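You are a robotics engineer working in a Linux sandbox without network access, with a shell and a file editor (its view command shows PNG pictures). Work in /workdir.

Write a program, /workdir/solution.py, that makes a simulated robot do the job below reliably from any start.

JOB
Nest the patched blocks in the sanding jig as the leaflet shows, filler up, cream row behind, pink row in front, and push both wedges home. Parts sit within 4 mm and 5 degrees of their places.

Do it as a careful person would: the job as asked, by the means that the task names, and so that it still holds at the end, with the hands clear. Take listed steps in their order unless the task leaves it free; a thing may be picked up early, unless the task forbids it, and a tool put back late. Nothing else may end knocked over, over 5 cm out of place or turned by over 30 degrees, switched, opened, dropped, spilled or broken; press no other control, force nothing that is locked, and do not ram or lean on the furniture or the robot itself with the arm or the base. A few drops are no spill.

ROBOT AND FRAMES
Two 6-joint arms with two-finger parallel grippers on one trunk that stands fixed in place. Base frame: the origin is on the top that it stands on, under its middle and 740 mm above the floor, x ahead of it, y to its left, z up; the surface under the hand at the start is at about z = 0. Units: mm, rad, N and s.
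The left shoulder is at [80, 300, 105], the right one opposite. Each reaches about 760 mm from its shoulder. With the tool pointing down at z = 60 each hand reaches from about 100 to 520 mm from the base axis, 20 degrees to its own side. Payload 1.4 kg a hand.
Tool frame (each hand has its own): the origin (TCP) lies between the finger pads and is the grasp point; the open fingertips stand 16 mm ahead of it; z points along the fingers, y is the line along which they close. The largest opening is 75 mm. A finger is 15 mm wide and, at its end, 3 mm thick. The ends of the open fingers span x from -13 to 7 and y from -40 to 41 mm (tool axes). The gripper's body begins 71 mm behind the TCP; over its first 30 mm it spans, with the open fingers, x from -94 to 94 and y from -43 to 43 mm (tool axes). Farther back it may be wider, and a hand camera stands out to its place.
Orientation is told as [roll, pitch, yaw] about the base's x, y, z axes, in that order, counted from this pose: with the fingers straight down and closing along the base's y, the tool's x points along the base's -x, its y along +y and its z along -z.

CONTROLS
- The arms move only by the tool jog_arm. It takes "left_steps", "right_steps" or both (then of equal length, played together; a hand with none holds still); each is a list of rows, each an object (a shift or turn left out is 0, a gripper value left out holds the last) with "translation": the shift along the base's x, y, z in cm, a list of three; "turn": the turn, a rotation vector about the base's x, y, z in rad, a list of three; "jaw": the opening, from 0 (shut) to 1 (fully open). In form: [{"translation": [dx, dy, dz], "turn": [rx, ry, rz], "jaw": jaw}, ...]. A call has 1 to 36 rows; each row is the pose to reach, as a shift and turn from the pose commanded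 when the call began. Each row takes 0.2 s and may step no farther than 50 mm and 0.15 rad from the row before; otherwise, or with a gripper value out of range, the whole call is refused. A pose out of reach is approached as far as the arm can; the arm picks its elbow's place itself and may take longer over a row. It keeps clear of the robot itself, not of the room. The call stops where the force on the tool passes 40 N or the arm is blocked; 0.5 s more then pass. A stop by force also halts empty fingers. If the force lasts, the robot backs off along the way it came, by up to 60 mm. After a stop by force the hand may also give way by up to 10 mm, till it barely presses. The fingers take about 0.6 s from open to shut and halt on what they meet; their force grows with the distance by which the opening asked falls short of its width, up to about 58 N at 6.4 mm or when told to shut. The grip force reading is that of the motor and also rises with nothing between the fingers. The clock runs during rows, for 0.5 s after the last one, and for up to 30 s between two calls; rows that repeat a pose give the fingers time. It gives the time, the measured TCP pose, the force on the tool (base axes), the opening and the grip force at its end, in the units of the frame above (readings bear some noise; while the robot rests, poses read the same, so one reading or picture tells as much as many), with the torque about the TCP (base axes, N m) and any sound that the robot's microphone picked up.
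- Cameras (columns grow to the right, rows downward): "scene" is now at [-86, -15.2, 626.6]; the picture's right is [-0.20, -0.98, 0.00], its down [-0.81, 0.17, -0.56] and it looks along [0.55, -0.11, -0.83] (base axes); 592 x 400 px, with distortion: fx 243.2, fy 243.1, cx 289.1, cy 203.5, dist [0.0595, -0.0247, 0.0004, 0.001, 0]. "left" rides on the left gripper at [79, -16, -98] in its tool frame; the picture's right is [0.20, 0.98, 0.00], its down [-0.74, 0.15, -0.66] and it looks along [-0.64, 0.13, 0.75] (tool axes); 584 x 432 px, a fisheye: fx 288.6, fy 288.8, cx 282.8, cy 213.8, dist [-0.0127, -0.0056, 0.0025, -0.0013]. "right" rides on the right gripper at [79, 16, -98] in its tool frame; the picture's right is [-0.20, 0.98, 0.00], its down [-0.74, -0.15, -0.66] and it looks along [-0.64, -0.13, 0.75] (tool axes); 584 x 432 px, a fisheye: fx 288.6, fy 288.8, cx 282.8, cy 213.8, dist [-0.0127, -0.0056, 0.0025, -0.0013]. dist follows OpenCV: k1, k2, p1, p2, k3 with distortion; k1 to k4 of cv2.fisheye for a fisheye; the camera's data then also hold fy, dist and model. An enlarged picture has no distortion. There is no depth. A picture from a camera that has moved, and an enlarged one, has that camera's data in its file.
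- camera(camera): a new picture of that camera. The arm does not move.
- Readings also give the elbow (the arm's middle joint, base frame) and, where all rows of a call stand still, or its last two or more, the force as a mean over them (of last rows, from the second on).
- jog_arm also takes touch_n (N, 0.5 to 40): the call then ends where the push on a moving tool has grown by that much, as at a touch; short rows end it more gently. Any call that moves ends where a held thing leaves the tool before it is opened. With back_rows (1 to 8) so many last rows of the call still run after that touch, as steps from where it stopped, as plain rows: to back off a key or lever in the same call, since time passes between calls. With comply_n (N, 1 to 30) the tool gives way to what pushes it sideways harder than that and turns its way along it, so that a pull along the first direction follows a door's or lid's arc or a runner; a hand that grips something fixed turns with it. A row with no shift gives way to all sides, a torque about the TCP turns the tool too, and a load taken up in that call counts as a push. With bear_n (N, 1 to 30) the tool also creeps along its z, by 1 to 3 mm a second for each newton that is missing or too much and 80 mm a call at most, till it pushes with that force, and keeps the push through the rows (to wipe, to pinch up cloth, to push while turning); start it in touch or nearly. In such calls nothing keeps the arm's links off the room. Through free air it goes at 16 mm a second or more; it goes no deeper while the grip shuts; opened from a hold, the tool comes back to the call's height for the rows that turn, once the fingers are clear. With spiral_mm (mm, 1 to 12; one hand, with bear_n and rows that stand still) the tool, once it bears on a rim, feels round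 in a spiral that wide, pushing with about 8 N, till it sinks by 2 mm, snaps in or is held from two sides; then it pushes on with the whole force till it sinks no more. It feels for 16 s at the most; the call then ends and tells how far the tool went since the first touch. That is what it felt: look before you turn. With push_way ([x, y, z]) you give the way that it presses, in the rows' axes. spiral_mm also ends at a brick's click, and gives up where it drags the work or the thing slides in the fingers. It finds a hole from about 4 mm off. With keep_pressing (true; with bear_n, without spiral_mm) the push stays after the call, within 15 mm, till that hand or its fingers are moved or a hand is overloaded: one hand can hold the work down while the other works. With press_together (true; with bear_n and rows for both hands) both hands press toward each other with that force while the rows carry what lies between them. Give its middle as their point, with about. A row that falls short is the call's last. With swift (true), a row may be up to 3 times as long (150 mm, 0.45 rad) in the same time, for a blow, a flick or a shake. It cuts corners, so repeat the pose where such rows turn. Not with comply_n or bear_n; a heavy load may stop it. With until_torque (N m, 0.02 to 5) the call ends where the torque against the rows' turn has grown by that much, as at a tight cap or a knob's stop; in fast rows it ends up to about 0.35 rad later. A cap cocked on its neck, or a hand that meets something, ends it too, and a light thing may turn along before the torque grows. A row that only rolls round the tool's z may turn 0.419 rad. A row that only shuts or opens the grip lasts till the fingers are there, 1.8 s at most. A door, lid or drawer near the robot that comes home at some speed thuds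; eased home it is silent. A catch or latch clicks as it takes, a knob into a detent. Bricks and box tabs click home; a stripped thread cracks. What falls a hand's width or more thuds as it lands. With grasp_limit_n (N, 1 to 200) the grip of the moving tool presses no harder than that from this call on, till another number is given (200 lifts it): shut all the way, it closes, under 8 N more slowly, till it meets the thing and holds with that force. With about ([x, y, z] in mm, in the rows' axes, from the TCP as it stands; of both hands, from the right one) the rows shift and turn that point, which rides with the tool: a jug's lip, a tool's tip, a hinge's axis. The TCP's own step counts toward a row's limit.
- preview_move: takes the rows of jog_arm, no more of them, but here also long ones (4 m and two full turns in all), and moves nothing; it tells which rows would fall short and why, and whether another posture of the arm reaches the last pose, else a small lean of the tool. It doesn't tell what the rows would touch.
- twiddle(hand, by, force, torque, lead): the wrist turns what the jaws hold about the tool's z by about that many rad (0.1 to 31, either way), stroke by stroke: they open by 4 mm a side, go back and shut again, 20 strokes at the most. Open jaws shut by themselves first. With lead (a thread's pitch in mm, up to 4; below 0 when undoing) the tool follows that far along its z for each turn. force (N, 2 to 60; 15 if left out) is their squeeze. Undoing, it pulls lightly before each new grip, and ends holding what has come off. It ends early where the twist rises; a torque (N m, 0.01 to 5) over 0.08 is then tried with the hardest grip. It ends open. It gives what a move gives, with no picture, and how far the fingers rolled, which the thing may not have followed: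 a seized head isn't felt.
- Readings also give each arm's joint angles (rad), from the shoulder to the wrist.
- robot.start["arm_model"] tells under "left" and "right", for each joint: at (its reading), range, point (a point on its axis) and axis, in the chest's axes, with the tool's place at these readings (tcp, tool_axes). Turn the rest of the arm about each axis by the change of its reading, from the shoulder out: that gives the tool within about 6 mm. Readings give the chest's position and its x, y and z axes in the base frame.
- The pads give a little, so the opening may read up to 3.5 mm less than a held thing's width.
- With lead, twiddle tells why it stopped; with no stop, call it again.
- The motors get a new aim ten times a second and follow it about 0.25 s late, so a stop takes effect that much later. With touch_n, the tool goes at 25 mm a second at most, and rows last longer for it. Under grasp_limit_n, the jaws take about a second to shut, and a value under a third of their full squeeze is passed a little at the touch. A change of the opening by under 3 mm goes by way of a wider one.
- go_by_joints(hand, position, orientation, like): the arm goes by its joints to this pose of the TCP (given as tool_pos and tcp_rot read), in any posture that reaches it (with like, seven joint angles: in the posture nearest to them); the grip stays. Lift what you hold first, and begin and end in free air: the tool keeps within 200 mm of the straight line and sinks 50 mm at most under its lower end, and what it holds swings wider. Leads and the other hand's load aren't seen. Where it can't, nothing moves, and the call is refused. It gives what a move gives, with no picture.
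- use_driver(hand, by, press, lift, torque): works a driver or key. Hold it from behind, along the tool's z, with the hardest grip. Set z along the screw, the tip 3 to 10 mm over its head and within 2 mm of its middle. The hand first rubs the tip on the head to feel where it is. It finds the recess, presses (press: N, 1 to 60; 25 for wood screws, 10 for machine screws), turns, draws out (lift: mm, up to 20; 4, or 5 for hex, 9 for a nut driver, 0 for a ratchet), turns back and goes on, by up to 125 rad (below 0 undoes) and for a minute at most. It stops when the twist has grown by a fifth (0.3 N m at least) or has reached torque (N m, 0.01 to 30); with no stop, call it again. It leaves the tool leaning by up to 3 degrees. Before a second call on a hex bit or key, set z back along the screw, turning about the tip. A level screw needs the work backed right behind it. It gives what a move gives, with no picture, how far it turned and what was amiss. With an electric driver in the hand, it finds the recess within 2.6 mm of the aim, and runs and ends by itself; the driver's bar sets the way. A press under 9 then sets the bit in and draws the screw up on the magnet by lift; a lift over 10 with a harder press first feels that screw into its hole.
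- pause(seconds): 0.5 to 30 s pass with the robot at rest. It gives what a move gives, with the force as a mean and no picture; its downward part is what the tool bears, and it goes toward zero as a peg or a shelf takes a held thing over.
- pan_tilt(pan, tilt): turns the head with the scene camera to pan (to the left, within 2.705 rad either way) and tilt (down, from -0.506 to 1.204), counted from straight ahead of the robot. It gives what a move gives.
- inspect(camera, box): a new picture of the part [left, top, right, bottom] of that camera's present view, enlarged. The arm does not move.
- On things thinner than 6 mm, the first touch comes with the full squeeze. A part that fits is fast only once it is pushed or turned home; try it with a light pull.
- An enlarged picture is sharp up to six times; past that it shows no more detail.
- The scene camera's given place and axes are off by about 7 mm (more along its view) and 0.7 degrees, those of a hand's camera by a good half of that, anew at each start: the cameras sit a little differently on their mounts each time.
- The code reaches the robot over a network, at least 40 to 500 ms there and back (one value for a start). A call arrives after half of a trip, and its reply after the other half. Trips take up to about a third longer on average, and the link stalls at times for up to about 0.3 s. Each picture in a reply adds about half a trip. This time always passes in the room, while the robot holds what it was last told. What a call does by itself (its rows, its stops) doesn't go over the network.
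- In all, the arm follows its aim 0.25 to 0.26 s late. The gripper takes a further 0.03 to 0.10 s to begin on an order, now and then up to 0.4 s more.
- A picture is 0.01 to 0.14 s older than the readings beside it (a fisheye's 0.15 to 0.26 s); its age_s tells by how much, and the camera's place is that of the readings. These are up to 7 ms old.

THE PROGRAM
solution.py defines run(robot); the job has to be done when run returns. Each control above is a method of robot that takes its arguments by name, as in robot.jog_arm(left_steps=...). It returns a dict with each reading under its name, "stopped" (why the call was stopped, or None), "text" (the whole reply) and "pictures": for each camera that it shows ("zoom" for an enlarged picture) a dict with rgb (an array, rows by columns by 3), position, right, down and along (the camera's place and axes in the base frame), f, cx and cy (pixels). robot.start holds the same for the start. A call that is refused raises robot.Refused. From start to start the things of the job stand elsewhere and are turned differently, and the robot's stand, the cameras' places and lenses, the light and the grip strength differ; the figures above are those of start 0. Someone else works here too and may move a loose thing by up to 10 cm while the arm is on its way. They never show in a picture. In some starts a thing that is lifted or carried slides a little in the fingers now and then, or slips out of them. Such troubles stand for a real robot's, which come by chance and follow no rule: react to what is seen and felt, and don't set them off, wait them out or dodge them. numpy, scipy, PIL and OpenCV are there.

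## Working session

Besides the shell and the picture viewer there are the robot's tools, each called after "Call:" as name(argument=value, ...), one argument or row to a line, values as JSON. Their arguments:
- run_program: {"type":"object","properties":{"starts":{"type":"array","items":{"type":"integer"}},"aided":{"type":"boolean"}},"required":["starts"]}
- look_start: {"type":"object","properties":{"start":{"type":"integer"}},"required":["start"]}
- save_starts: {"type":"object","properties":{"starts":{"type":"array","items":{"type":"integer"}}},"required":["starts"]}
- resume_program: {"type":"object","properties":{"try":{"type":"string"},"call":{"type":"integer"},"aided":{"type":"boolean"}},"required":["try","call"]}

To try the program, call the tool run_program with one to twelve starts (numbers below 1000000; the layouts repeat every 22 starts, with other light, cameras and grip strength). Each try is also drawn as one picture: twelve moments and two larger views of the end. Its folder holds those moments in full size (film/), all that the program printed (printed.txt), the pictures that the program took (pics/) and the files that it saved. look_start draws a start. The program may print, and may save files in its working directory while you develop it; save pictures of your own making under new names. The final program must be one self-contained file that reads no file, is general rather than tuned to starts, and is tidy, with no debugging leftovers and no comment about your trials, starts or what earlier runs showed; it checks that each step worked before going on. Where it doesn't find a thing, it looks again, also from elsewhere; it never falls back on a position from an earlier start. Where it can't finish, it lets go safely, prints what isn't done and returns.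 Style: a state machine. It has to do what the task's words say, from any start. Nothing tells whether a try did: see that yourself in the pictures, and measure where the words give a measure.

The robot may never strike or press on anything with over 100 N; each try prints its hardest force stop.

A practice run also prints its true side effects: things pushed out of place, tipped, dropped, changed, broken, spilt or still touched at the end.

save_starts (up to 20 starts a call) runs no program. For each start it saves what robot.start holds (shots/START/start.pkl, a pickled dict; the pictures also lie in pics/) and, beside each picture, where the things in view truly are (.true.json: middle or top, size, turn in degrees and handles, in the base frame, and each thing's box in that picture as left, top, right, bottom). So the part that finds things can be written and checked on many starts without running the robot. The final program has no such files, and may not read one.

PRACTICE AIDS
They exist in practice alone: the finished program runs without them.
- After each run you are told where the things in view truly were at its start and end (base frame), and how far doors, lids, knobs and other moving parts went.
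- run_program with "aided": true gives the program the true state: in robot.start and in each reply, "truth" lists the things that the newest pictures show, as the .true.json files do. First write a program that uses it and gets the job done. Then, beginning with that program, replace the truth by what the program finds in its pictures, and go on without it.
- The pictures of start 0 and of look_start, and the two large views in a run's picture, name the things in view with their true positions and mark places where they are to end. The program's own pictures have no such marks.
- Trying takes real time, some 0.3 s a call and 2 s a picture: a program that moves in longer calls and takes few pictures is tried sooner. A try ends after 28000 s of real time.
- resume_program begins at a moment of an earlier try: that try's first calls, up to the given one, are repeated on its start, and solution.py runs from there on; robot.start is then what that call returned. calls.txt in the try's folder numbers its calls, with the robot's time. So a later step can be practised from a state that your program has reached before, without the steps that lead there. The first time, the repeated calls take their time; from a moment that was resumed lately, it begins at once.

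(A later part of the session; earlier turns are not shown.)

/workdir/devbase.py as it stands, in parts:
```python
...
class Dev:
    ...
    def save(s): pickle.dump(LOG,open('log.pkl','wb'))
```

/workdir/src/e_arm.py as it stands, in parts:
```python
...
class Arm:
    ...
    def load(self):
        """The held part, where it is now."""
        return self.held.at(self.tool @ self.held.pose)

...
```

Call:
run_program(
  starts=[236,237,238,239,240,241,242,243,244,245,246,247],
)

```text
start 236: the program ran to its end; ended at 855 s after 446 calls; force stops 0; side effects: none; picture: runs/029_start236/film.png
truly, at the start (base frame, mm): patched cream block middle [526.0, 422.0, 16.0], turned -126.0 degrees; patched cream block middle [48.0, -82.0, 16.0], turned 44.0 degrees; patched cream block middle [742.0, 461.0, 16.0], turned -149.0 degrees; patched cream block middle [232.0, -38.0, 16.0], turned -120.0 degrees; patched cream block middle [685.0, 305.0, 16.0], turned 61.0 degrees; patched cream block middle [325.0, -251.0, 16.0], turned -39.0 degrees; patched pink block middle [132.0, -4.0, 16.0], turned -131.0 degrees; patched pink block middle [633.0, 518.0, 16.0], turned 72.0 degrees; patched pink block middle [182.0, -147.0, 16.0], turned -69.0 degrees; patched pink block middle [599.0, 331.0, 16.0], turned 51.0 degrees; patched pink block middle [335.0, -138.0, 16.0], turned 54.0 degrees; patched pink block middle [829.0, 353.0, 16.0], turned 148.0 degrees; clamp bar middle [329.0, 259.0, 10.0], turned -136.0 degrees; clamp bar middle [257.0, 336.0, 10.0], turned -139.0 degrees; red wedge middle [727.0, 186.0, 12.0], turned -109.0 degrees; red wedge middle [402.0, -179.0, 12.0], turned -137.0 degrees
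truly, at the end (base frame, mm): patched cream block middle [423.0, 502.0, 16.0], turned -165.0 degrees; patched cream block middle [48.0, -82.0, 16.0], turned 44.0 degrees; patched cream block middle [276.0, -91.0, 16.0], turned 75.0 degrees; patched cream block middle [232.0, -38.0, 16.0], turned -120.0 degrees; patched cream block middle [474.0, 600.0, 16.0], turned 15.0 degrees; patched cream block middle [325.0, -251.0, 16.0], turned -39.0 degrees; patched pink block middle [132.0, -4.0, 16.0], turned -131.0 degrees; patched pink block middle [497.0, 478.0, 16.0], turned 15.0 degrees; patched pink block middle [182.0, -147.0, 16.0], turned -69.0 degrees; patched pink block middle [102.0, 83.0, 16.0], turned -73.0 degrees; patched pink block middle [335.0, -138.0, 16.0], turned 54.0 degrees; patched pink block middle [574.0, 405.0, 16.0], turned -136.0 degrees; clamp bar middle [329.0, 259.0, 10.0], turned -136.0 degrees; clamp bar middle [206.0, 237.0, 10.0], turned 44.0 degrees; red wedge middle [515.0, -15.0, 12.0], turned -113.0 degrees; red wedge middle [402.0, -179.0, 12.0], turned -137.0 degrees
trouble: the left arm was stopped: stopped in row 18 (left hand): the held thing left the tool; the commanded pose is now the measured one
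trouble: the pink block didn't follow the fingers
trouble: the pink block didn't follow the fingers
trouble: the pink block didn't follow the fingers
trouble: the middle bar doesn't go in
trouble: something lies under the bar
trouble: there is no spot to set the part down
trouble: there is no spot to set the part down
trouble: there is no spot to set the part down
trouble: there is no spot to set the part down
trouble: there is no spot to set the part down
trouble: there is no spot to set the part down
trouble: there is no spot to set the part down
trouble: there is no spot to set the part down
trouble: there is no spot to set the part down
trouble: there is no spot to set the part down
trouble: there is no spot to set the part down
not done: middle bar, cream block 1 from the left, cream block 2 from the left, cream block 6 from the left, cream block 5 from the left, cream block 4 from the left, cream block 3 from the left, pink block 6 from the left, pink block 5 from the left, pink block 1 from the left, pink block 2 from the left, pink block 3 from the left, pink block 4 from the left, front bar, left wedge, right wedge

start 237: the program ran to its end; ended at 741 s after 354 calls; force stops 0; side effects: none; picture: runs/029_start237/film.png
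truly, at the start (base frame, mm): patched cream block middle [244.0, 327.0, 16.0], turned -52.0 degrees; patched cream block middle [217.0, -316.0, 16.0], turned 19.0 degrees; patched cream block middle [337.0, 457.0, 16.0], turned 179.0 degrees; patched cream block middle [337.0, -196.0, 16.0], turned -76.0 degrees; patched cream block middle [446.0, 342.0, 16.0], turned -117.0 degrees; patched cream block middle [428.0, -319.0, 16.0], turned -97.0 degrees; patched pink block middle [202.0, -225.0, 16.0], turned -93.0 degrees; patched pink block middle [174.0, 447.0, 16.0], turned 175.0 degrees; patched pink block middle [335.0, -365.0, 16.0], turned -44.0 degrees; patched pink block middle [344.0, 295.0, 16.0], turned 118.0 degrees; patched pink block middle [418.0, -201.0, 16.0], turned 92.0 degrees; patched pink block middle [481.0, 446.0, 16.0], turned -6.0 degrees; clamp bar middle [166.0, 18.0, 10.0], turned -105.0 degrees; clamp bar middle [251.0, 73.0, 10.0], turned -90.0 degrees; red wedge middle [547.0, 343.0, 12.0], turned -85.0 degrees; red wedge middle [520.0, -153.0, 12.0], turned -75.0 degrees
truly, at the end (base frame, mm): patched cream block middle [462.0, 184.0, 34.0], turned 90.0 degrees; patched cream block middle [462.0, 35.0, 34.0], turned -90.0 degrees; patched cream block middle [462.0, 135.0, 34.0], turned -90.0 degrees; patched cream block middle [462.0, -16.0, 34.0], turned 90.0 degrees; patched cream block middle [462.0, 84.0, 34.0], turned 90.0 degrees; patched cream block middle [462.0, -65.0, 34.0], turned -90.0 degrees; patched pink block middle [406.0, 36.0, 34.0], turned -90.0 degrees; patched pink block middle [406.0, 185.0, 34.0], turned 90.0 degrees; patched pink block middle [406.0, -15.0, 34.0], turned 90.0 degrees; patched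 pink block middle [406.0, 87.0, 34.0], turned 90.0 degrees; patched pink block middle [406.0, -64.0, 34.0], turned -90.0 degrees; patched pink block middle [406.0, 136.0, 34.0], turned -90.0 degrees; clamp bar middle [434.0, 60.0, 28.0], turned -90.0 degrees; clamp bar middle [378.0, 61.0, 28.0], turned -90.0 degrees; red wedge middle [349.0, 157.0, 30.0], turned -90.0 degrees; red wedge middle [349.0, -13.0, 30.0], turned -90.0 degrees
done: all parts sit in their places

start 238: the program ran to its end; ended at 698 s after 364 calls; force stops 0; side effects: none; picture: runs/029_start238/film.png
truly, at the start (base frame, mm): patched cream block middle [239.0, 156.0, 16.0], turned -64.0 degrees; patched cream block middle [154.0, -434.0, 16.0], turned 50.0 degrees; patched cream block middle [363.0, 390.0, 16.0], turned -90.0 degrees; patched cream block middle [333.0, -314.0, 16.0], turned -78.0 degrees; patched cream block middle [417.0, 212.0, 16.0], turned 93.0 degrees; patched cream block middle [519.0, -447.0, 16.0], turned -82.0 degrees; patched pink block middle [269.0, -293.0, 16.0], turned -85.0 degrees; patched pink block middle [169.0, 325.0, 16.0], turned 114.0 degrees; patched pink block middle [382.0, -427.0, 16.0], turned -17.0 degrees; patched pink block middle [302.0, 275.0, 16.0], turned 147.0 degrees; patched pink block middle [423.0, -293.0, 16.0], turned 101.0 degrees; patched pink block middle [501.0, 380.0, 16.0], turned -87.0 degrees; clamp bar middle [113.0, 33.0, 10.0], turned 88.0 degrees; clamp bar middle [191.0, -170.0, 10.0], turned 89.0 degrees; red wedge middle [520.0, 256.0, 12.0], turned -174.0 degrees; red wedge middle [491.0, -321.0, 12.0], turned -86.0 degrees
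truly, at the end (base frame, mm): patched cream block middle [462.0, -67.0, 34.0], turned -90.0 degrees; patched cream block middle [462.0, -116.0, 34.0], turned 90.0 degrees; patched cream block middle [462.0, 35.0, 34.0], turned -90.0 degrees; patched cream block middle [462.0, -165.0, 34.0], turned -90.0 degrees; patched cream block middle [462.0, 85.0, 34.0], turned 90.0 degrees; patched cream block middle [462.0, -15.0, 34.0], turned 90.0 degrees; patched pink block middle [406.0, -165.0, 34.0], turned -90.0 degrees; patched pink block middle [406.0, 35.0, 34.0], turned -90.0 degrees; patched pink block middle [406.0, -116.0, 34.0], turned 90.0 degrees; patched pink block middle [406.0, 85.0, 34.0], turned 90.0 degrees; patched pink block middle [406.0, -65.0, 34.0], turned -90.0 degrees; patched pink block middle [406.0, -14.0, 34.0], turned 90.0 degrees; clamp bar middle [434.0, -39.0, 28.0], turned 90.0 degrees; clamp bar middle [378.0, -41.0, 28.0], turned 90.0 degrees; red wedge middle [349.0, -113.0, 30.0], turned -90.0 degrees; red wedge middle [349.0, 57.0, 30.0], turned -90.0 degrees
trouble: the pink block is not where it was
done: all parts sit in their places

start 239: the program ran to its end; ended at 1231 s after 609 calls; force stops 0; side effects: none; picture: runs/029_start239/film.png
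truly, at the start (base frame, mm): patched cream block middle [120.0, -40.0, 16.0], turned -21.0 degrees; patched cream block middle [437.0, -471.0, 16.0], turned 136.0 degrees; patched cream block middle [139.0, 122.0, 16.0], turned -89.0 degrees; patched cream block middle [585.0, -321.0, 16.0], turned -27.0 degrees; patched cream block middle [303.0, 112.0, 16.0], turned 141.0 degrees; patched cream block middle [775.0, -375.0, 16.0], turned -47.0 degrees; patched pink block middle [525.0, -371.0, 16.0], turned -67.0 degrees; patched pink block middle [43.0, 79.0, 16.0], turned 140.0 degrees; patched pink block middle [231.0, 64.0, 16.0], turned 148.0 degrees; patched pink block middle [687.0, -313.0, 16.0], turned 145.0 degrees; patched pink block middle [255.0, 234.0, 16.0], turned -17.0 degrees; clamp bar middle [285.0, -294.0, 10.0], turned -32.0 degrees; clamp bar middle [320.0, -170.0, 10.0], turned -44.0 degrees; red wedge middle [410.0, 175.0, 12.0], turned -72.0 degrees; red wedge middle [727.0, -216.0, 12.0], turned -53.0 degrees; leaflet middle [724.0, 53.0, 133.0], turned -51.0 degrees
truly, at the end (base frame, mm): patched cream block middle [550.0, -109.0, 34.0], turned 135.0 degrees; patched cream block middle [585.0, -144.0, 34.0], turned -45.0 degrees; patched cream block middle [443.0, -1.0, 34.0], turned -45.0 degrees; patched cream block middle [478.0, -37.0, 34.0], turned 135.0 degrees; patched cream block middle [408.0, 33.0, 34.0], turned 135.0 degrees; patched cream block middle [514.0, -73.0, 34.0], turned -45.0 degrees; patched pink block middle [510.0, -148.0, 34.0], turned 135.0 degrees; patched pink block middle [473.0, -111.0, 34.0], turned -45.0 degrees; patched pink block middle [545.0, -183.0, 34.0], turned -45.0 degrees; patched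 pink block middle [369.0, -6.0, 34.0], turned 135.0 degrees; patched pink block middle [438.0, -76.0, 34.0], turned 135.0 degrees; patched pink block middle [403.0, -41.0, 34.0], turned -45.0 degrees; clamp bar middle [436.0, -114.0, 28.0], turned 135.0 degrees; clamp bar middle [476.0, -74.0, 28.0], turned 135.0 degrees; red wedge middle [348.0, -66.0, 30.0], turned -45.0 degrees; red wedge middle [468.0, -187.0, 30.0], turned -45.0 degrees
trouble: the right arm doesn't reach
done: all parts sit in their places

start 240: the program ran to its end; ended at 679 s after 338 calls; force stops 0; side effects: none; picture: runs/029_start240/film.png
truly, at the start (base frame, mm): patched cream block middle [124.0, 64.0, 16.0], turned 6.0 degrees; patched cream block middle [154.0, -431.0, 16.0], turned 78.0 degrees; patched cream block middle [346.0, 315.0, 16.0], turned -147.0 degrees; patched cream block middle [356.0, -336.0, 16.0], turned -78.0 degrees; patched cream block middle [439.0, 195.0, 16.0], turned 104.0 degrees; patched cream block middle [466.0, -471.0, 16.0], turned -91.0 degrees; patched pink block middle [248.0, -366.0, 16.0], turned -135.0 degrees; patched pink block middle [127.0, 175.0, 16.0], turned 111.0 degrees; patched pink block middle [330.0, -523.0, 16.0], turned -76.0 degrees; patched pink block middle [283.0, 165.0, 16.0], turned 111.0 degrees; patched pink block middle [435.0, -340.0, 16.0], turned 76.0 degrees; patched pink block middle [458.0, 350.0, 16.0], turned -88.0 degrees; clamp bar middle [199.0, -106.0, 10.0], turned -91.0 degrees; clamp bar middle [242.0, -79.0, 10.0], turned -90.0 degrees; red wedge middle [513.0, 190.0, 12.0], turned -94.0 degrees; red wedge middle [570.0, -361.0, 12.0], turned 168.0 degrees
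truly, at the end (base frame, mm): patched cream block middle [462.0, -15.0, 34.0], turned -90.0 degrees; patched cream block middle [462.0, -165.0, 34.0], turned 90.0 degrees; patched cream block middle [462.0, 35.0, 34.0], turned 90.0 degrees; patched cream block middle [462.0, -116.0, 34.0], turned -90.0 degrees; patched cream block middle [462.0, -66.0, 34.0], turned 90.0 degrees; patched cream block middle [462.0, -215.0, 34.0], turned -90.0 degrees; patched pink block middle [406.0, -117.0, 34.0], turned -90.0 degrees; patched pink block middle [406.0, -63.0, 34.0], turned 90.0 degrees; patched pink block middle [406.0, -166.0, 34.0], turned 90.0 degrees; patched pink block middle [406.0, 35.0, 34.0], turned 90.0 degrees; patched pink block middle [406.0, -215.0, 34.0], turned -90.0 degrees; patched pink block middle [406.0, -14.0, 34.0], turned -90.0 degrees; clamp bar middle [434.0, -89.0, 28.0], turned -90.0 degrees; clamp bar middle [378.0, -91.0, 28.0], turned -90.0 degrees; red wedge middle [349.0, 7.0, 30.0], turned -90.0 degrees; red wedge middle [349.0, -162.0, 30.0], turned -90.0 degrees
done: all parts sit in their places

start 241: the program ran to its end; ended at 836 s after 383 calls; force stops 0; side effects: none; picture: runs/029_start241/film.png
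truly, at the start (base frame, mm): patched cream block middle [223.0, 273.0, 16.0], turned -79.0 degrees; patched cream block middle [149.0, -264.0, 16.0], turned 73.0 degrees; patched cream block middle [337.0, 489.0, 16.0], turned -123.0 degrees; patched cream block middle [361.0, -183.0, 16.0], turned -90.0 degrees; patched cream block middle [436.0, 326.0, 16.0], turned 96.0 degrees; patched cream block middle [501.0, -327.0, 16.0], turned -79.0 degrees; patched pink block middle [237.0, -262.0, 16.0], turned -122.0 degrees; patched pink block middle [131.0, 448.0, 16.0], turned 56.0 degrees; patched pink block middle [381.0, -361.0, 16.0], turned -38.0 degrees; patched pink block middle [297.0, 295.0, 16.0], turned 113.0 degrees; patched pink block middle [444.0, -185.0, 16.0], turned 100.0 degrees; patched pink block middle [483.0, 486.0, 16.0], turned -97.0 degrees; clamp bar middle [186.0, 26.0, 10.0], turned -85.0 degrees; clamp bar middle [238.0, 39.0, 10.0], turned -91.0 degrees; red wedge middle [506.0, 358.0, 12.0], turned -93.0 degrees; red wedge middle [529.0, -182.0, 12.0], turned -81.0 degrees
truly, at the end (base frame, mm): patched cream block middle [462.0, 184.0, 34.0], turned 90.0 degrees; patched cream block middle [462.0, -16.0, 34.0], turned 90.0 degrees; patched cream block middle [462.0, 135.0, 34.0], turned -90.0 degrees; patched cream block middle [462.0, 34.0, 34.0], turned -90.0 degrees; patched cream block middle [462.0, 84.0, 34.0], turned 90.0 degrees; patched cream block middle [462.0, -65.0, 34.0], turned -90.0 degrees; patched pink block middle [406.0, 36.0, 34.0], turned -90.0 degrees; patched pink block middle [406.0, 136.0, 34.0], turned -90.0 degrees; patched pink block middle [406.0, -16.0, 34.0], turned 90.0 degrees; patched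 pink block middle [406.0, 185.0, 34.0], turned 90.0 degrees; patched pink block middle [406.0, -65.0, 34.0], turned -90.0 degrees; patched pink block middle [406.0, 87.0, 34.0], turned 90.0 degrees; clamp bar middle [434.0, 59.0, 28.0], turned -90.0 degrees; clamp bar middle [378.0, 61.0, 28.0], turned -90.0 degrees; red wedge middle [349.0, 158.0, 30.0], turned -90.0 degrees; red wedge middle [349.0, -13.0, 30.0], turned -90.0 degrees
done: all parts sit in their places

start 242: the program ran to its end; ended at 783 s after 396 calls; force stops 0; side effects: none; picture: runs/029_start242/film.png
truly, at the start (base frame, mm): patched cream block middle [240.0, 245.0, 16.0], turned -109.0 degrees; patched cream block middle [339.0, 340.0, 16.0], turned -102.0 degrees; patched cream block middle [341.0, -294.0, 16.0], turned -65.0 degrees; patched cream block middle [508.0, 249.0, 16.0], turned 137.0 degrees; patched cream block middle [560.0, -449.0, 16.0], turned -130.0 degrees; patched pink block middle [249.0, -268.0, 16.0], turned 74.0 degrees; patched pink block middle [200.0, 355.0, 16.0], turned 73.0 degrees; patched pink block middle [414.0, -470.0, 16.0], turned -29.0 degrees; patched pink block middle [412.0, 231.0, 16.0], turned 97.0 degrees; patched pink block middle [443.0, -357.0, 16.0], turned 63.0 degrees; patched pink block middle [427.0, 361.0, 16.0], turned -65.0 degrees; clamp bar middle [119.0, 9.0, 10.0], turned -95.0 degrees; clamp bar middle [239.0, -13.0, 10.0], turned -87.0 degrees; red wedge middle [570.0, 103.0, 12.0], turned -96.0 degrees; red wedge middle [530.0, -320.0, 12.0], turned -70.0 degrees; leaflet middle [713.0, -109.0, 133.0], turned -92.0 degrees
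truly, at the end (base frame, mm): patched cream block middle [462.0, 35.0, 34.0], turned -90.0 degrees; patched cream block middle [462.0, -115.0, 34.0], turned 90.0 degrees; patched cream block middle [462.0, 84.0, 34.0], turned 90.0 degrees; patched cream block middle [462.0, -165.0, 34.0], turned -90.0 degrees; patched cream block middle [462.0, -17.0, 34.0], turned 90.0 degrees; patched cream block middle [462.0, -66.0, 34.0], turned -90.0 degrees; patched pink block middle [406.0, -165.0, 34.0], turned -90.0 degrees; patched pink block middle [406.0, -66.0, 34.0], turned -90.0 degrees; patched pink block middle [406.0, -116.0, 34.0], turned 90.0 degrees; patched pink block middle [406.0, 36.0, 34.0], turned -90.0 degrees; patched pink block middle [406.0, -13.0, 34.0], turned 90.0 degrees; patched pink block middle [406.0, 85.0, 34.0], turned 90.0 degrees; clamp bar middle [378.0, -40.0, 28.0], turned -90.0 degrees; clamp bar middle [434.0, -39.0, 28.0], turned -90.0 degrees; red wedge middle [349.0, -113.0, 30.0], turned -90.0 degrees; red wedge middle [349.0, 57.0, 30.0], turned -90.0 degrees
done: all parts sit in their places

start 243: the program ran to its end; ended at 887 s after 422 calls; force stops 0; side effects: none; picture: runs/029_start243/film.png
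truly, at the start (base frame, mm): patched cream block middle [241.0, 232.0, 16.0], turned 2.0 degrees; patched cream block middle [173.0, -364.0, 16.0], turned 99.0 degrees; patched cream block middle [332.0, 355.0, 16.0], turned -103.0 degrees; patched cream block middle [332.0, -304.0, 16.0], turned -75.0 degrees; patched cream block middle [453.0, 240.0, 16.0], turned 114.0 degrees; patched cream block middle [485.0, -449.0, 16.0], turned -95.0 degrees; patched pink block middle [256.0, -369.0, 16.0], turned -109.0 degrees; patched pink block middle [254.0, 393.0, 16.0], turned 90.0 degrees; patched pink block middle [399.0, -435.0, 16.0], turned -40.0 degrees; patched pink block middle [352.0, 224.0, 16.0], turned 136.0 degrees; patched pink block middle [417.0, -331.0, 16.0], turned 84.0 degrees; patched pink block middle [445.0, 394.0, 16.0], turned -60.0 degrees; clamp bar middle [177.0, -48.0, 10.0], turned -86.0 degrees; clamp bar middle [255.0, -49.0, 10.0], turned -88.0 degrees; red wedge middle [593.0, 229.0, 12.0], turned -76.0 degrees; red wedge middle [513.0, -296.0, 12.0], turned -57.0 degrees
truly, at the end (base frame, mm): patched cream block middle [462.0, 33.0, 34.0], turned -90.0 degrees; patched cream block middle [462.0, -17.0, 34.0], turned 90.0 degrees; patched cream block middle [462.0, 84.0, 34.0], turned 90.0 degrees; patched cream block middle [462.0, -164.0, 34.0], turned -90.0 degrees; patched cream block middle [462.0, -66.0, 34.0], turned -90.0 degrees; patched cream block middle [462.0, -115.0, 34.0], turned 90.0 degrees; patched pink block middle [406.0, -165.0, 34.0], turned -90.0 degrees; patched pink block middle [406.0, 36.0, 34.0], turned -90.0 degrees; patched pink block middle [406.0, -116.0, 34.0], turned 90.0 degrees; patched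 pink block middle [406.0, -13.0, 34.0], turned 90.0 degrees; patched pink block middle [406.0, -66.0, 34.0], turned -90.0 degrees; patched pink block middle [406.0, 85.0, 34.0], turned 90.0 degrees; clamp bar middle [378.0, -40.0, 28.0], turned -90.0 degrees; clamp bar middle [434.0, -40.0, 28.0], turned -90.0 degrees; red wedge middle [349.0, 58.0, 30.0], turned -90.0 degrees; red wedge middle [349.0, -112.0, 30.0], turned -90.0 degrees
done: all parts sit in their places

start 244: the program ran to its end; ended at 145 s after 53 calls; force stops 0; side effects: none; picture: runs/029_start244/film.png
truly, at the start (base frame, mm): patched cream block middle [219.0, 435.0, 16.0], turned -99.0 degrees; patched cream block middle [160.0, -180.0, 16.0], turned 93.0 degrees; patched cream block middle [352.0, 615.0, 16.0], turned 104.0 degrees; patched cream block middle [363.0, -91.0, 16.0], turned -94.0 degrees; patched cream block middle [427.0, 427.0, 16.0], turned 93.0 degrees; patched cream block middle [440.0, -247.0, 16.0], turned -90.0 degrees; patched pink block middle [249.0, -138.0, 16.0], turned -99.0 degrees; patched pink block middle [155.0, 495.0, 16.0], turned 88.0 degrees; patched pink block middle [272.0, -251.0, 16.0], turned -22.0 degrees; patched pink block middle [347.0, 422.0, 16.0], turned -132.0 degrees; patched pink block middle [430.0, -109.0, 16.0], turned 72.0 degrees; patched pink block middle [541.0, 494.0, 16.0], turned -105.0 degrees; clamp bar middle [274.0, 116.0, 10.0], turned -89.0 degrees; clamp bar middle [169.0, 158.0, 10.0], turned -82.0 degrees; red wedge middle [552.0, 358.0, 12.0], turned -130.0 degrees; red wedge middle [502.0, -109.0, 12.0], turned -97.0 degrees
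truly, at the end (base frame, mm): patched cream block middle [219.0, 435.0, 16.0], turned -99.0 degrees; patched cream block middle [160.0, -180.0, 16.0], turned 93.0 degrees; patched cream block middle [352.0, 615.0, 16.0], turned 104.0 degrees; patched cream block middle [470.0, -100.0, 16.0], turned -152.0 degrees; patched cream block middle [427.0, 427.0, 16.0], turned 93.0 degrees; patched cream block middle [440.0, -247.0, 16.0], turned -90.0 degrees; patched pink block middle [249.0, -138.0, 16.0], turned -99.0 degrees; patched pink block middle [272.0, -251.0, 16.0], turned -22.0 degrees; patched pink block middle [347.0, 422.0, 16.0], turned -132.0 degrees; patched pink block middle [492.0, -130.0, 16.0], turned 69.0 degrees; patched pink block middle [522.0, 537.0, 16.0], turned -157.0 degrees; clamp bar middle [358.0, 576.0, 10.0], turned 157.0 degrees; clamp bar middle [169.0, 158.0, 10.0], turned -82.0 degrees; red wedge middle [552.0, 358.0, 12.0], turned -130.0 degrees; red wedge middle [522.0, -118.0, 12.0], turned -90.0 degrees
trouble: the left arm is held back
trouble: the left arm is held back
trouble: there is no spot to set the part down
trouble: there is no spot to set the part down
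trouble: there is no spot to set the part down
trouble: there is no spot to set the part down
trouble: there is no spot to set the part down
trouble: there is no spot to set the part down
trouble: there is no spot to set the part down
trouble: there is no spot to set the part down
trouble: there is no spot to set the part down
trouble: there is no spot to set the part down
trouble: there is no spot to set the part down
not done: middle bar, cream block 1 from the left, cream block 2 from the left, cream block 6 from the left, cream block 5 from the left, cream block 4 from the left, cream block 3 from the left, pink block 6 from the left, pink block 5 from the left, pink block 1 from the left, pink block 2 from the left, pink block 3 from the left, pink block 4 from the left, front bar, left wedge, right wedge

start 245: the program ran to its end; ended at 837 s after 430 calls; force stops 0; side effects: none; picture: runs/029_start245/film.png
truly, at the start (base frame, mm): patched cream block middle [240.0, 338.0, 16.0], turned -69.0 degrees; patched cream block middle [223.0, -334.0, 16.0], turned 83.0 degrees; patched cream block middle [350.0, 489.0, 16.0], turned 118.0 degrees; patched cream block middle [364.0, -208.0, 16.0], turned -88.0 degrees; patched cream block middle [422.0, 323.0, 16.0], turned -119.0 degrees; patched cream block middle [513.0, -362.0, 16.0], turned -115.0 degrees; patched pink block middle [212.0, -208.0, 16.0], turned -158.0 degrees; patched pink block middle [134.0, 420.0, 16.0], turned 75.0 degrees; patched pink block middle [330.0, -374.0, 16.0], turned -23.0 degrees; patched pink block middle [334.0, 299.0, 16.0], turned 97.0 degrees; patched pink block middle [428.0, -190.0, 16.0], turned 99.0 degrees; patched pink block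 middle [514.0, 443.0, 16.0], turned 130.0 degrees; clamp bar middle [156.0, 142.0, 10.0], turned 83.0 degrees; clamp bar middle [249.0, 48.0, 10.0], turned -80.0 degrees; red wedge middle [525.0, 332.0, 12.0], turned -132.0 degrees; red wedge middle [534.0, -160.0, 12.0], turned -99.0 degrees
truly, at the end (base frame, mm): patched cream block middle [462.0, 134.0, 34.0], turned -90.0 degrees; patched cream block middle [462.0, -15.0, 34.0], turned 90.0 degrees; patched cream block middle [462.0, 185.0, 34.0], turned 90.0 degrees; patched cream block middle [462.0, -64.0, 34.0], turned -90.0 degrees; patched cream block middle [462.0, 84.0, 34.0], turned 90.0 degrees; patched cream block middle [462.0, 34.0, 34.0], turned -90.0 degrees; patched pink block middle [406.0, 87.0, 34.0], turned 90.0 degrees; patched pink block middle [406.0, 36.0, 34.0], turned -90.0 degrees; patched pink block middle [406.0, -15.0, 34.0], turned 90.0 degrees; patched pink block middle [406.0, 136.0, 34.0], turned -90.0 degrees; patched pink block middle [406.0, -65.0, 34.0], turned -90.0 degrees; patched pink block middle [406.0, 185.0, 34.0], turned 90.0 degrees; clamp bar middle [378.0, 61.0, 28.0], turned 90.0 degrees; clamp bar middle [434.0, 59.0, 28.0], turned -90.0 degrees; red wedge middle [349.0, -13.0, 30.0], turned -90.0 degrees; red wedge middle [349.0, 158.0, 30.0], turned -90.0 degrees
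trouble: the cream block is not where it was
trouble: the left arm doesn't reach
trouble: the bar is not where it was
done: all parts sit in their places

start 246: the program ran to its end; ended at 764 s after 392 calls; force stops 0; side effects: none; picture: runs/029_start246/film.png
truly, at the start (base frame, mm): patched cream block middle [155.0, 7.0, 16.0], turned 5.0 degrees; patched cream block middle [164.0, -633.0, 16.0], turned 97.0 degrees; patched cream block middle [335.0, 185.0, 16.0], turned -118.0 degrees; patched cream block middle [345.0, -496.0, 16.0], turned -53.0 degrees; patched cream block middle [431.0, 25.0, 16.0], turned 95.0 degrees; patched cream block middle [439.0, -674.0, 16.0], turned -85.0 degrees; patched pink block middle [186.0, -504.0, 16.0], turned -138.0 degrees; patched pink block middle [245.0, 86.0, 16.0], turned 74.0 degrees; patched pink block middle [300.0, -590.0, 16.0], turned -19.0 degrees; patched pink block middle [345.0, 4.0, 16.0], turned -145.0 degrees; patched pink block middle [449.0, -496.0, 16.0], turned 76.0 degrees; patched pink block middle [496.0, 128.0, 16.0], turned -104.0 degrees; clamp bar middle [163.0, -217.0, 10.0], turned -83.0 degrees; clamp bar middle [277.0, -237.0, 10.0], turned -92.0 degrees; red wedge middle [519.0, 17.0, 12.0], turned 135.0 degrees; red wedge middle [544.0, -530.0, 12.0], turned 113.0 degrees
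truly, at the end (base frame, mm): patched cream block middle [462.0, -316.0, 34.0], turned 90.0 degrees; patched cream block middle [462.0, -216.0, 34.0], turned 90.0 degrees; patched cream block middle [462.0, -165.0, 34.0], turned -90.0 degrees; patched cream block middle [462.0, -267.0, 34.0], turned -90.0 degrees; patched cream block middle [462.0, -365.0, 34.0], turned -90.0 degrees; patched cream block middle [462.0, -116.0, 34.0], turned 90.0 degrees; patched pink block middle [406.0, -213.0, 34.0], turned 90.0 degrees; patched pink block middle [406.0, -115.0, 34.0], turned 90.0 degrees; patched pink block middle [406.0, -365.0, 34.0], turned -90.0 degrees; patched pink block middle [406.0, -315.0, 34.0], turned 90.0 degrees; patched pink block middle [406.0, -262.0, 34.0], turned -90.0 degrees; patched pink block middle [406.0, -164.0, 34.0], turned -90.0 degrees; clamp bar middle [378.0, -241.0, 28.0], turned 90.0 degrees; clamp bar middle [434.0, -241.0, 28.0], turned 90.0 degrees; red wedge middle [349.0, -312.0, 30.0], turned -90.0 degrees; red wedge middle [349.0, -142.0, 30.0], turned -90.0 degrees
trouble: the right arm was stopped: stopped in row 8 (right hand): the held thing left the tool; the commanded pose is now the measured one
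trouble: the pink block is not where it was
trouble: the right arm was stopped: stopped in row 8 (right hand): the held thing left the tool; the commanded pose is now the measured one
done: all parts sit in their places

start 247: the program ran to its end; ended at 843 s after 404 calls; force stops 0; side effects: none; picture: runs/029_start247/film.png
truly, at the start (base frame, mm): patched cream block middle [194.0, 69.0, 16.0], turned -87.0 degrees; patched cream block middle [128.0, -423.0, 16.0], turned 106.0 degrees; patched cream block middle [317.0, 252.0, 16.0], turned 85.0 degrees; patched cream block middle [331.0, -382.0, 16.0], turned -83.0 degrees; patched cream block middle [405.0, 130.0, 16.0], turned 91.0 degrees; patched cream block middle [495.0, -548.0, 16.0], turned -73.0 degrees; patched pink block middle [232.0, -446.0, 16.0], turned -99.0 degrees; patched pink block middle [210.0, 210.0, 16.0], turned 57.0 degrees; patched pink block middle [260.0, -562.0, 16.0], turned -75.0 degrees; patched pink block middle [290.0, 90.0, 16.0], turned 118.0 degrees; patched pink block middle [445.0, -438.0, 16.0], turned 74.0 degrees; patched pink block middle [473.0, 263.0, 16.0], turned -109.0 degrees; clamp bar middle [238.0, -163.0, 10.0], turned 76.0 degrees; clamp bar middle [115.0, -73.0, 10.0], turned 92.0 degrees; red wedge middle [536.0, 100.0, 12.0], turned -130.0 degrees; red wedge middle [612.0, -363.0, 12.0], turned -164.0 degrees
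truly, at the end (base frame, mm): patched cream block middle [462.0, -64.0, 34.0], turned -90.0 degrees; patched cream block middle [462.0, -165.0, 34.0], turned -90.0 degrees; patched cream block middle [462.0, -15.0, 34.0], turned 90.0 degrees; patched cream block middle [462.0, -265.0, 34.0], turned -90.0 degrees; patched cream block middle [462.0, -113.0, 34.0], turned 90.0 degrees; patched cream block middle [462.0, -216.0, 34.0], turned 90.0 degrees; patched pink block middle [406.0, -264.0, 34.0], turned -90.0 degrees; patched pink block middle [406.0, -64.0, 34.0], turned -90.0 degrees; patched pink block middle [406.0, -215.0, 34.0], turned 90.0 degrees; patched pink block middle [406.0, -114.0, 34.0], turned 90.0 degrees; patched pink block middle [406.0, -165.0, 34.0], turned -90.0 degrees; patched pink block middle [406.0, -15.0, 34.0], turned 90.0 degrees; clamp bar middle [378.0, -141.0, 28.0], turned 90.0 degrees; clamp bar middle [434.0, -141.0, 28.0], turned 90.0 degrees; red wedge middle [349.0, -212.0, 30.0], turned -90.0 degrees; red wedge middle [349.0, -43.0, 30.0], turned -90.0 degrees
done: all parts sit in their places
```

View /workdir/runs/029_start244/film.png

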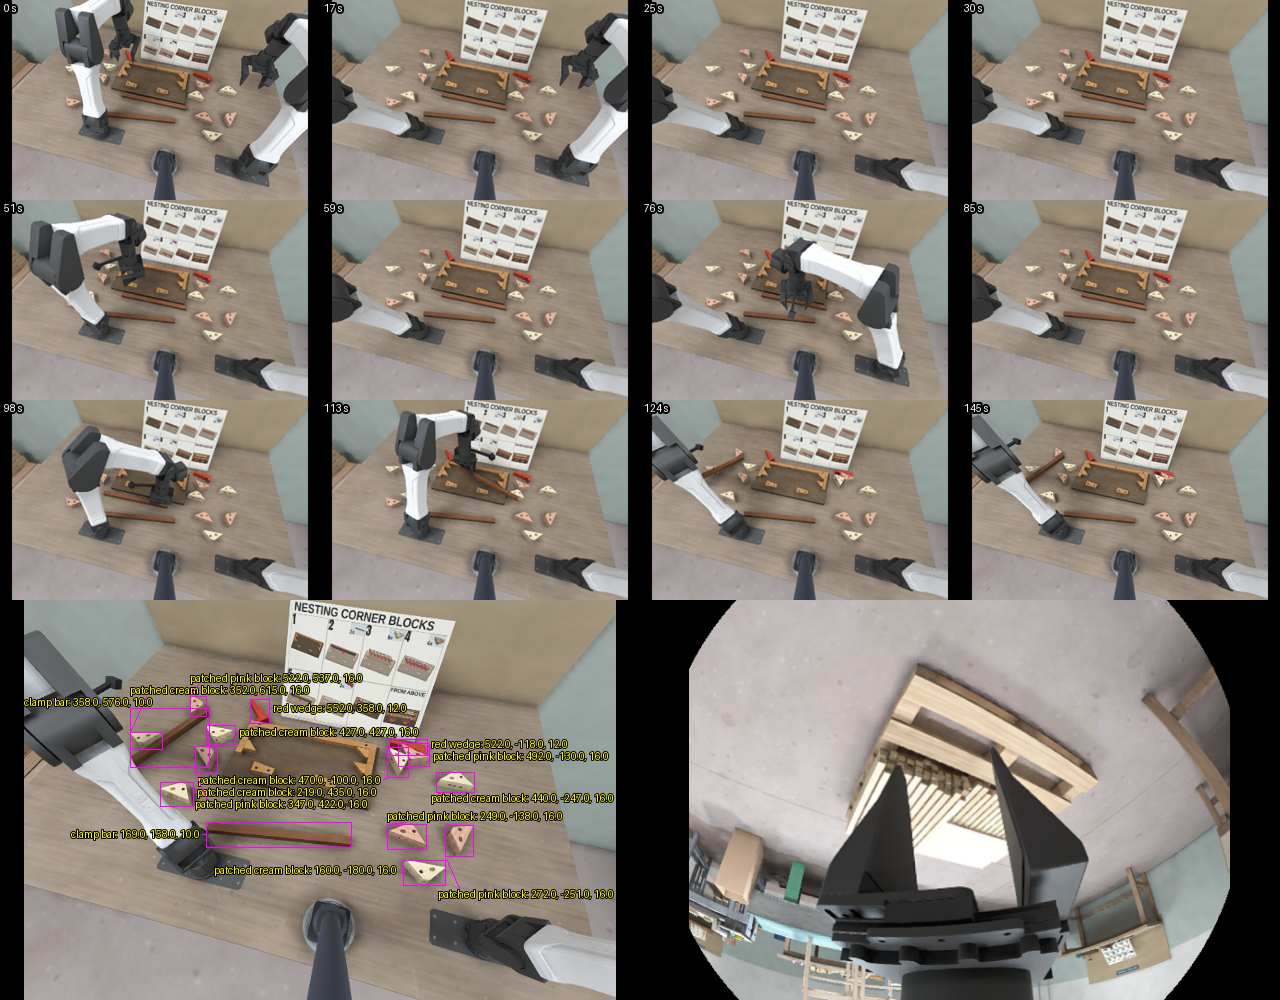

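```bash
cd /workdir; sed -n '25,60p' runs/029_start244/calls.txt | cut -c1-260; ls runs/029_start244 runs/029_start244/pics | tail -50; cat t_fshow.py
```

```text
25 50.9 s jog_arm
26 51.2 s camera
27 58.9 s jog_arm
28 66.6 s jog_arm
29 67.0 s camera
30 70.3 s jog_arm
31 70.6 s camera
32 75.8 s jog_arm
33 76.0 s camera
34 84.7 s jog_arm
35 92.8 s jog_arm
36 94.0 s jog_arm
37 94.3 s camera
38 95.9 s jog_arm
39 96.2 s camera
40 98.4 s jog_arm
41 100.3 s jog_arm
42 102.1 s jog_arm
43 104.7 s jog_arm
44 105.0 s camera
45 113.4 s jog_arm
46 114.8 s jog_arm
47 117.0 s jog_arm
48 124.2 s jog_arm
49 126.5 s jog_arm
50 139.9 s jog_arm
51 141.4 s jog_arm
52 143.8 s jog_arm
53 145.0 s jog_arm
000_right.json
000_right.png
000_scene.json
000_scene.png
002_left.json
002_left.png
004_left.json
004_left.png
007_right.json
007_right.png
009_right.json
009_right.png
014_scene.json
014_scene.png
015_zoom.json
015_zoom.png
016_zoom.json
016_zoom.png
017_zoom.json
017_zoom.png
018_zoom.json
018_zoom.png
019_zoom.json
019_zoom.png
020_zoom.json
020_zoom.png
021_zoom.json
021_zoom.png
022_zoom.json
022_zoom.png
023_zoom.json
023_zoom.png
027_left.json
027_left.png
029_left.json
029_left.png
032_left.json
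032_left.png
037_right.json
037_right.png
039_right.json
039_right.png
042_right.json
042_right.png
048_left.json
048_left.png
050_left.json
050_left.png
057_left.json
057_left.png
import sys,glob,os
from PIL import Image,ImageDraw
run='/workdir/runs/'+sys.argv[1];want=list(map(int,sys.argv[2].split(',')));cols=int(sys.argv[3])
calls=[l.split() for l in open(run+'/calls.txt')];pc=[int(c[0]) for c in calls if c[3] in('camera','inspect')]
fs=[f for f in sorted(glob.glob(run+'/pics/*.png'),key=lambda f:int(os.path.basename(f).split('_')[0])) if not os.path.basename(f).startswith('000')]
print(len(pc),len(fs));m=dict(zip(pc,fs))
w,h=592,432;M=Image.new('RGB',(w*cols,h*((len(want)-1)//cols+1)))
for k,c in enumerate(want):
    im=Image.open(m[c]).convert('RGB');ImageDraw.Draw(im).text((5,5),str(c),fill=(255,255,0));M.paste(im,(k%cols*w,k//cols*h))
M.save('/workdir/v/a.png')
```

```bash
cd /workdir && python3 t_fshow.py 029_start244 37,39,44 2 && ls runs/029_start244/film && python3 - <<'E'
from PIL import Image
import glob
fs=sorted(glob.glob('/workdir/runs/029_start244/film/*'))
ims=[Image.open(f).convert('RGB') for f in fs[7:11]];w,h=ims[0].size
M=Image.new('RGB',(2*w,2*h))
for k,im in enumerate(ims): M.paste(im,(k%2*w,k//2*h))
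M.save('/workdir/v/b.png');print(w,h)
E
for n in 048 050 057; do python3 -c "
import json;d=json.load(open('runs/029_start244/pics/${n}_left.json'));print({k:d[k] for k in ('position','along')})"; done
```

```text
23 23
00_0s.png
01_17s.png
02_25s.png
03_30s.png
04_51s.png
05_59s.png
06_76s.png
07_85s.png
08_98s.png
09_113s.png
10_124s.png
11_145s.png
640 400
{'position': [259.8, 197.3, 168.1], 'along': [0.1277, -0.6293, -0.7666]}
{'position': [255.9, 192.2, 167.7], 'along': [0.1215, -0.6299, -0.7671]}
{'position': [252.3, 195.5, 166.9], 'along': [0.1266, -0.6333, -0.7634]}
```

View /workdir/v/a.png

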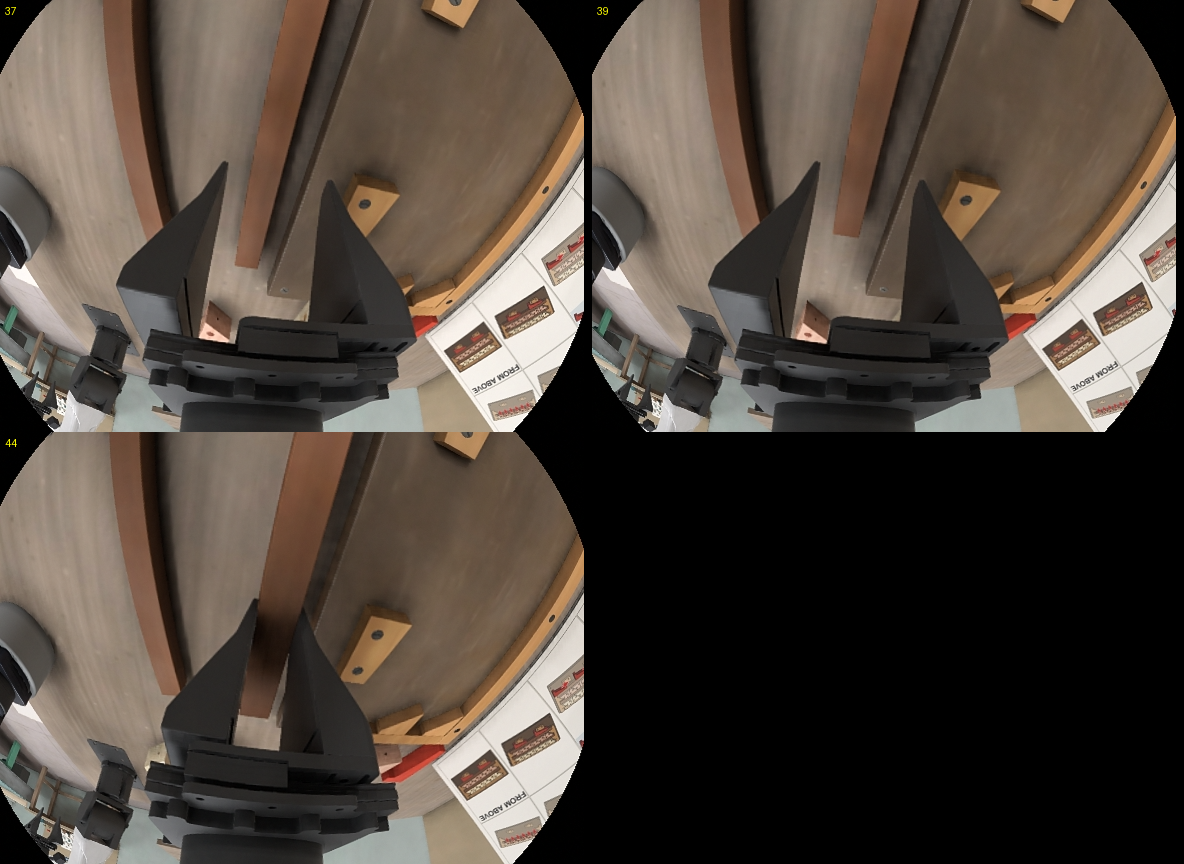

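View /workdir/v/b.png

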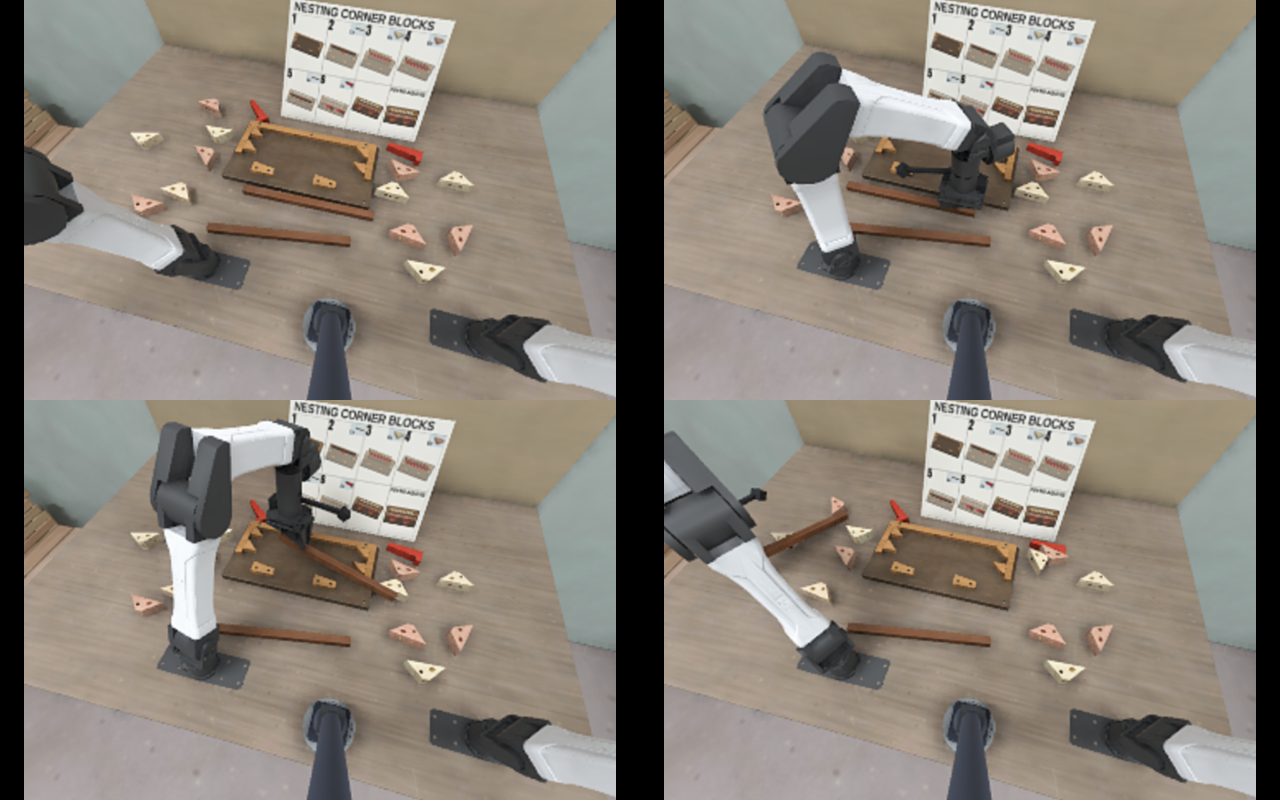

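```bash
cd /workdir && tail -75 runs/029_start236/calls.txt | awk '{printf "%s:%s:%s ", $1,$2,substr($4,1,3)}'; echo; ls runs/029_start236/film
```

```text
372:714.7:jog 373:717.1:jog 374:717.2:cam 375:720.2:jog 376:720.3:cam 377:722.1:jog 378:723.4:jog 379:724.8:jog 380:726.9:jog 381:727.0:cam 382:731.0:jog 383:731.0:cam 384:732.9:jog 385:734.6:jog 386:736.4:jog 387:738.4:jog 388:738.5:cam 389:746.5:jog 390:750.7:jog 391:750.8:cam 392:751.2:ins 393:751.3:ins 394:752.8:jog 395:756.1:jog 396:756.2:cam 397:756.5:ins 398:756.7:ins 399:758.3:jog 400:759.5:jog 401:759.6:cam 402:760.0:ins 403:760.1:ins 404:762.5:jog 405:762.6:cam 406:763.0:ins 407:763.1:ins 408:766.1:jog 409:766.1:cam 410:766.5:ins 411:766.6:ins 412:767.9:jog 413:770.9:jog 414:771.2:cam 415:771.6:ins 416:771.7:ins 417:773.8:jog 418:773.9:cam 419:774.2:ins 420:774.4:ins 421:775.9:jog 422:779.1:jog 423:779.2:cam 424:779.5:ins 425:779.7:ins 426:781.7:jog 427:781.8:cam 428:782.1:ins 429:782.3:ins 430:783.7:jog 431:786.9:jog 432:787.0:cam 433:787.4:ins 434:787.6:ins 435:789.6:jog 436:791.6:jog 437:800.2:jog 438:800.3:cam 439:802.3:jog 440:803.6:jog 441:806.2:jog 442:815.5:jog 443:850.3:jog 444:851.7:jog 445:853.9:jog 446:854.9:jog 
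00_0s.png
01_45s.png
02_89s.png
03_156s.png
04_210s.png
05_286s.png
06_360s.png
07_469s.png
08_566s.png
09_636s.png
10_735s.png
11_855s.png
```

View /workdir/runs/029_start236/film.png

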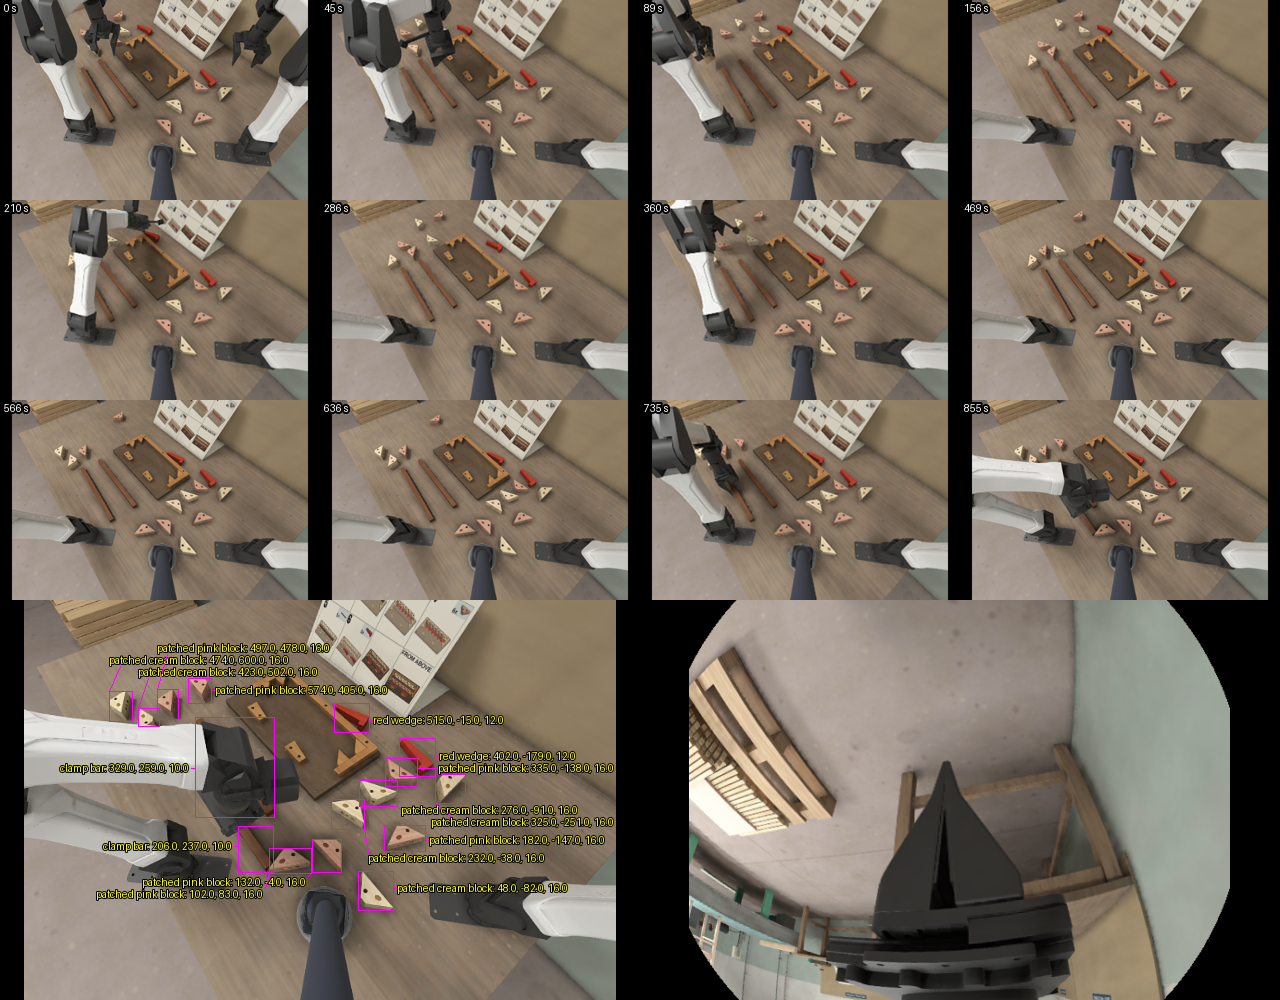

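```bash
cd /workdir && python3 t_fshow.py 029_start236 381,383,388,391,392,393,396,397,398 3 && cp v/a.png v/b.png && python3 t_fshow.py 029_start236 409,410,411,423,424,425,433,434,438 3
```

```text
244 244
244 244
```

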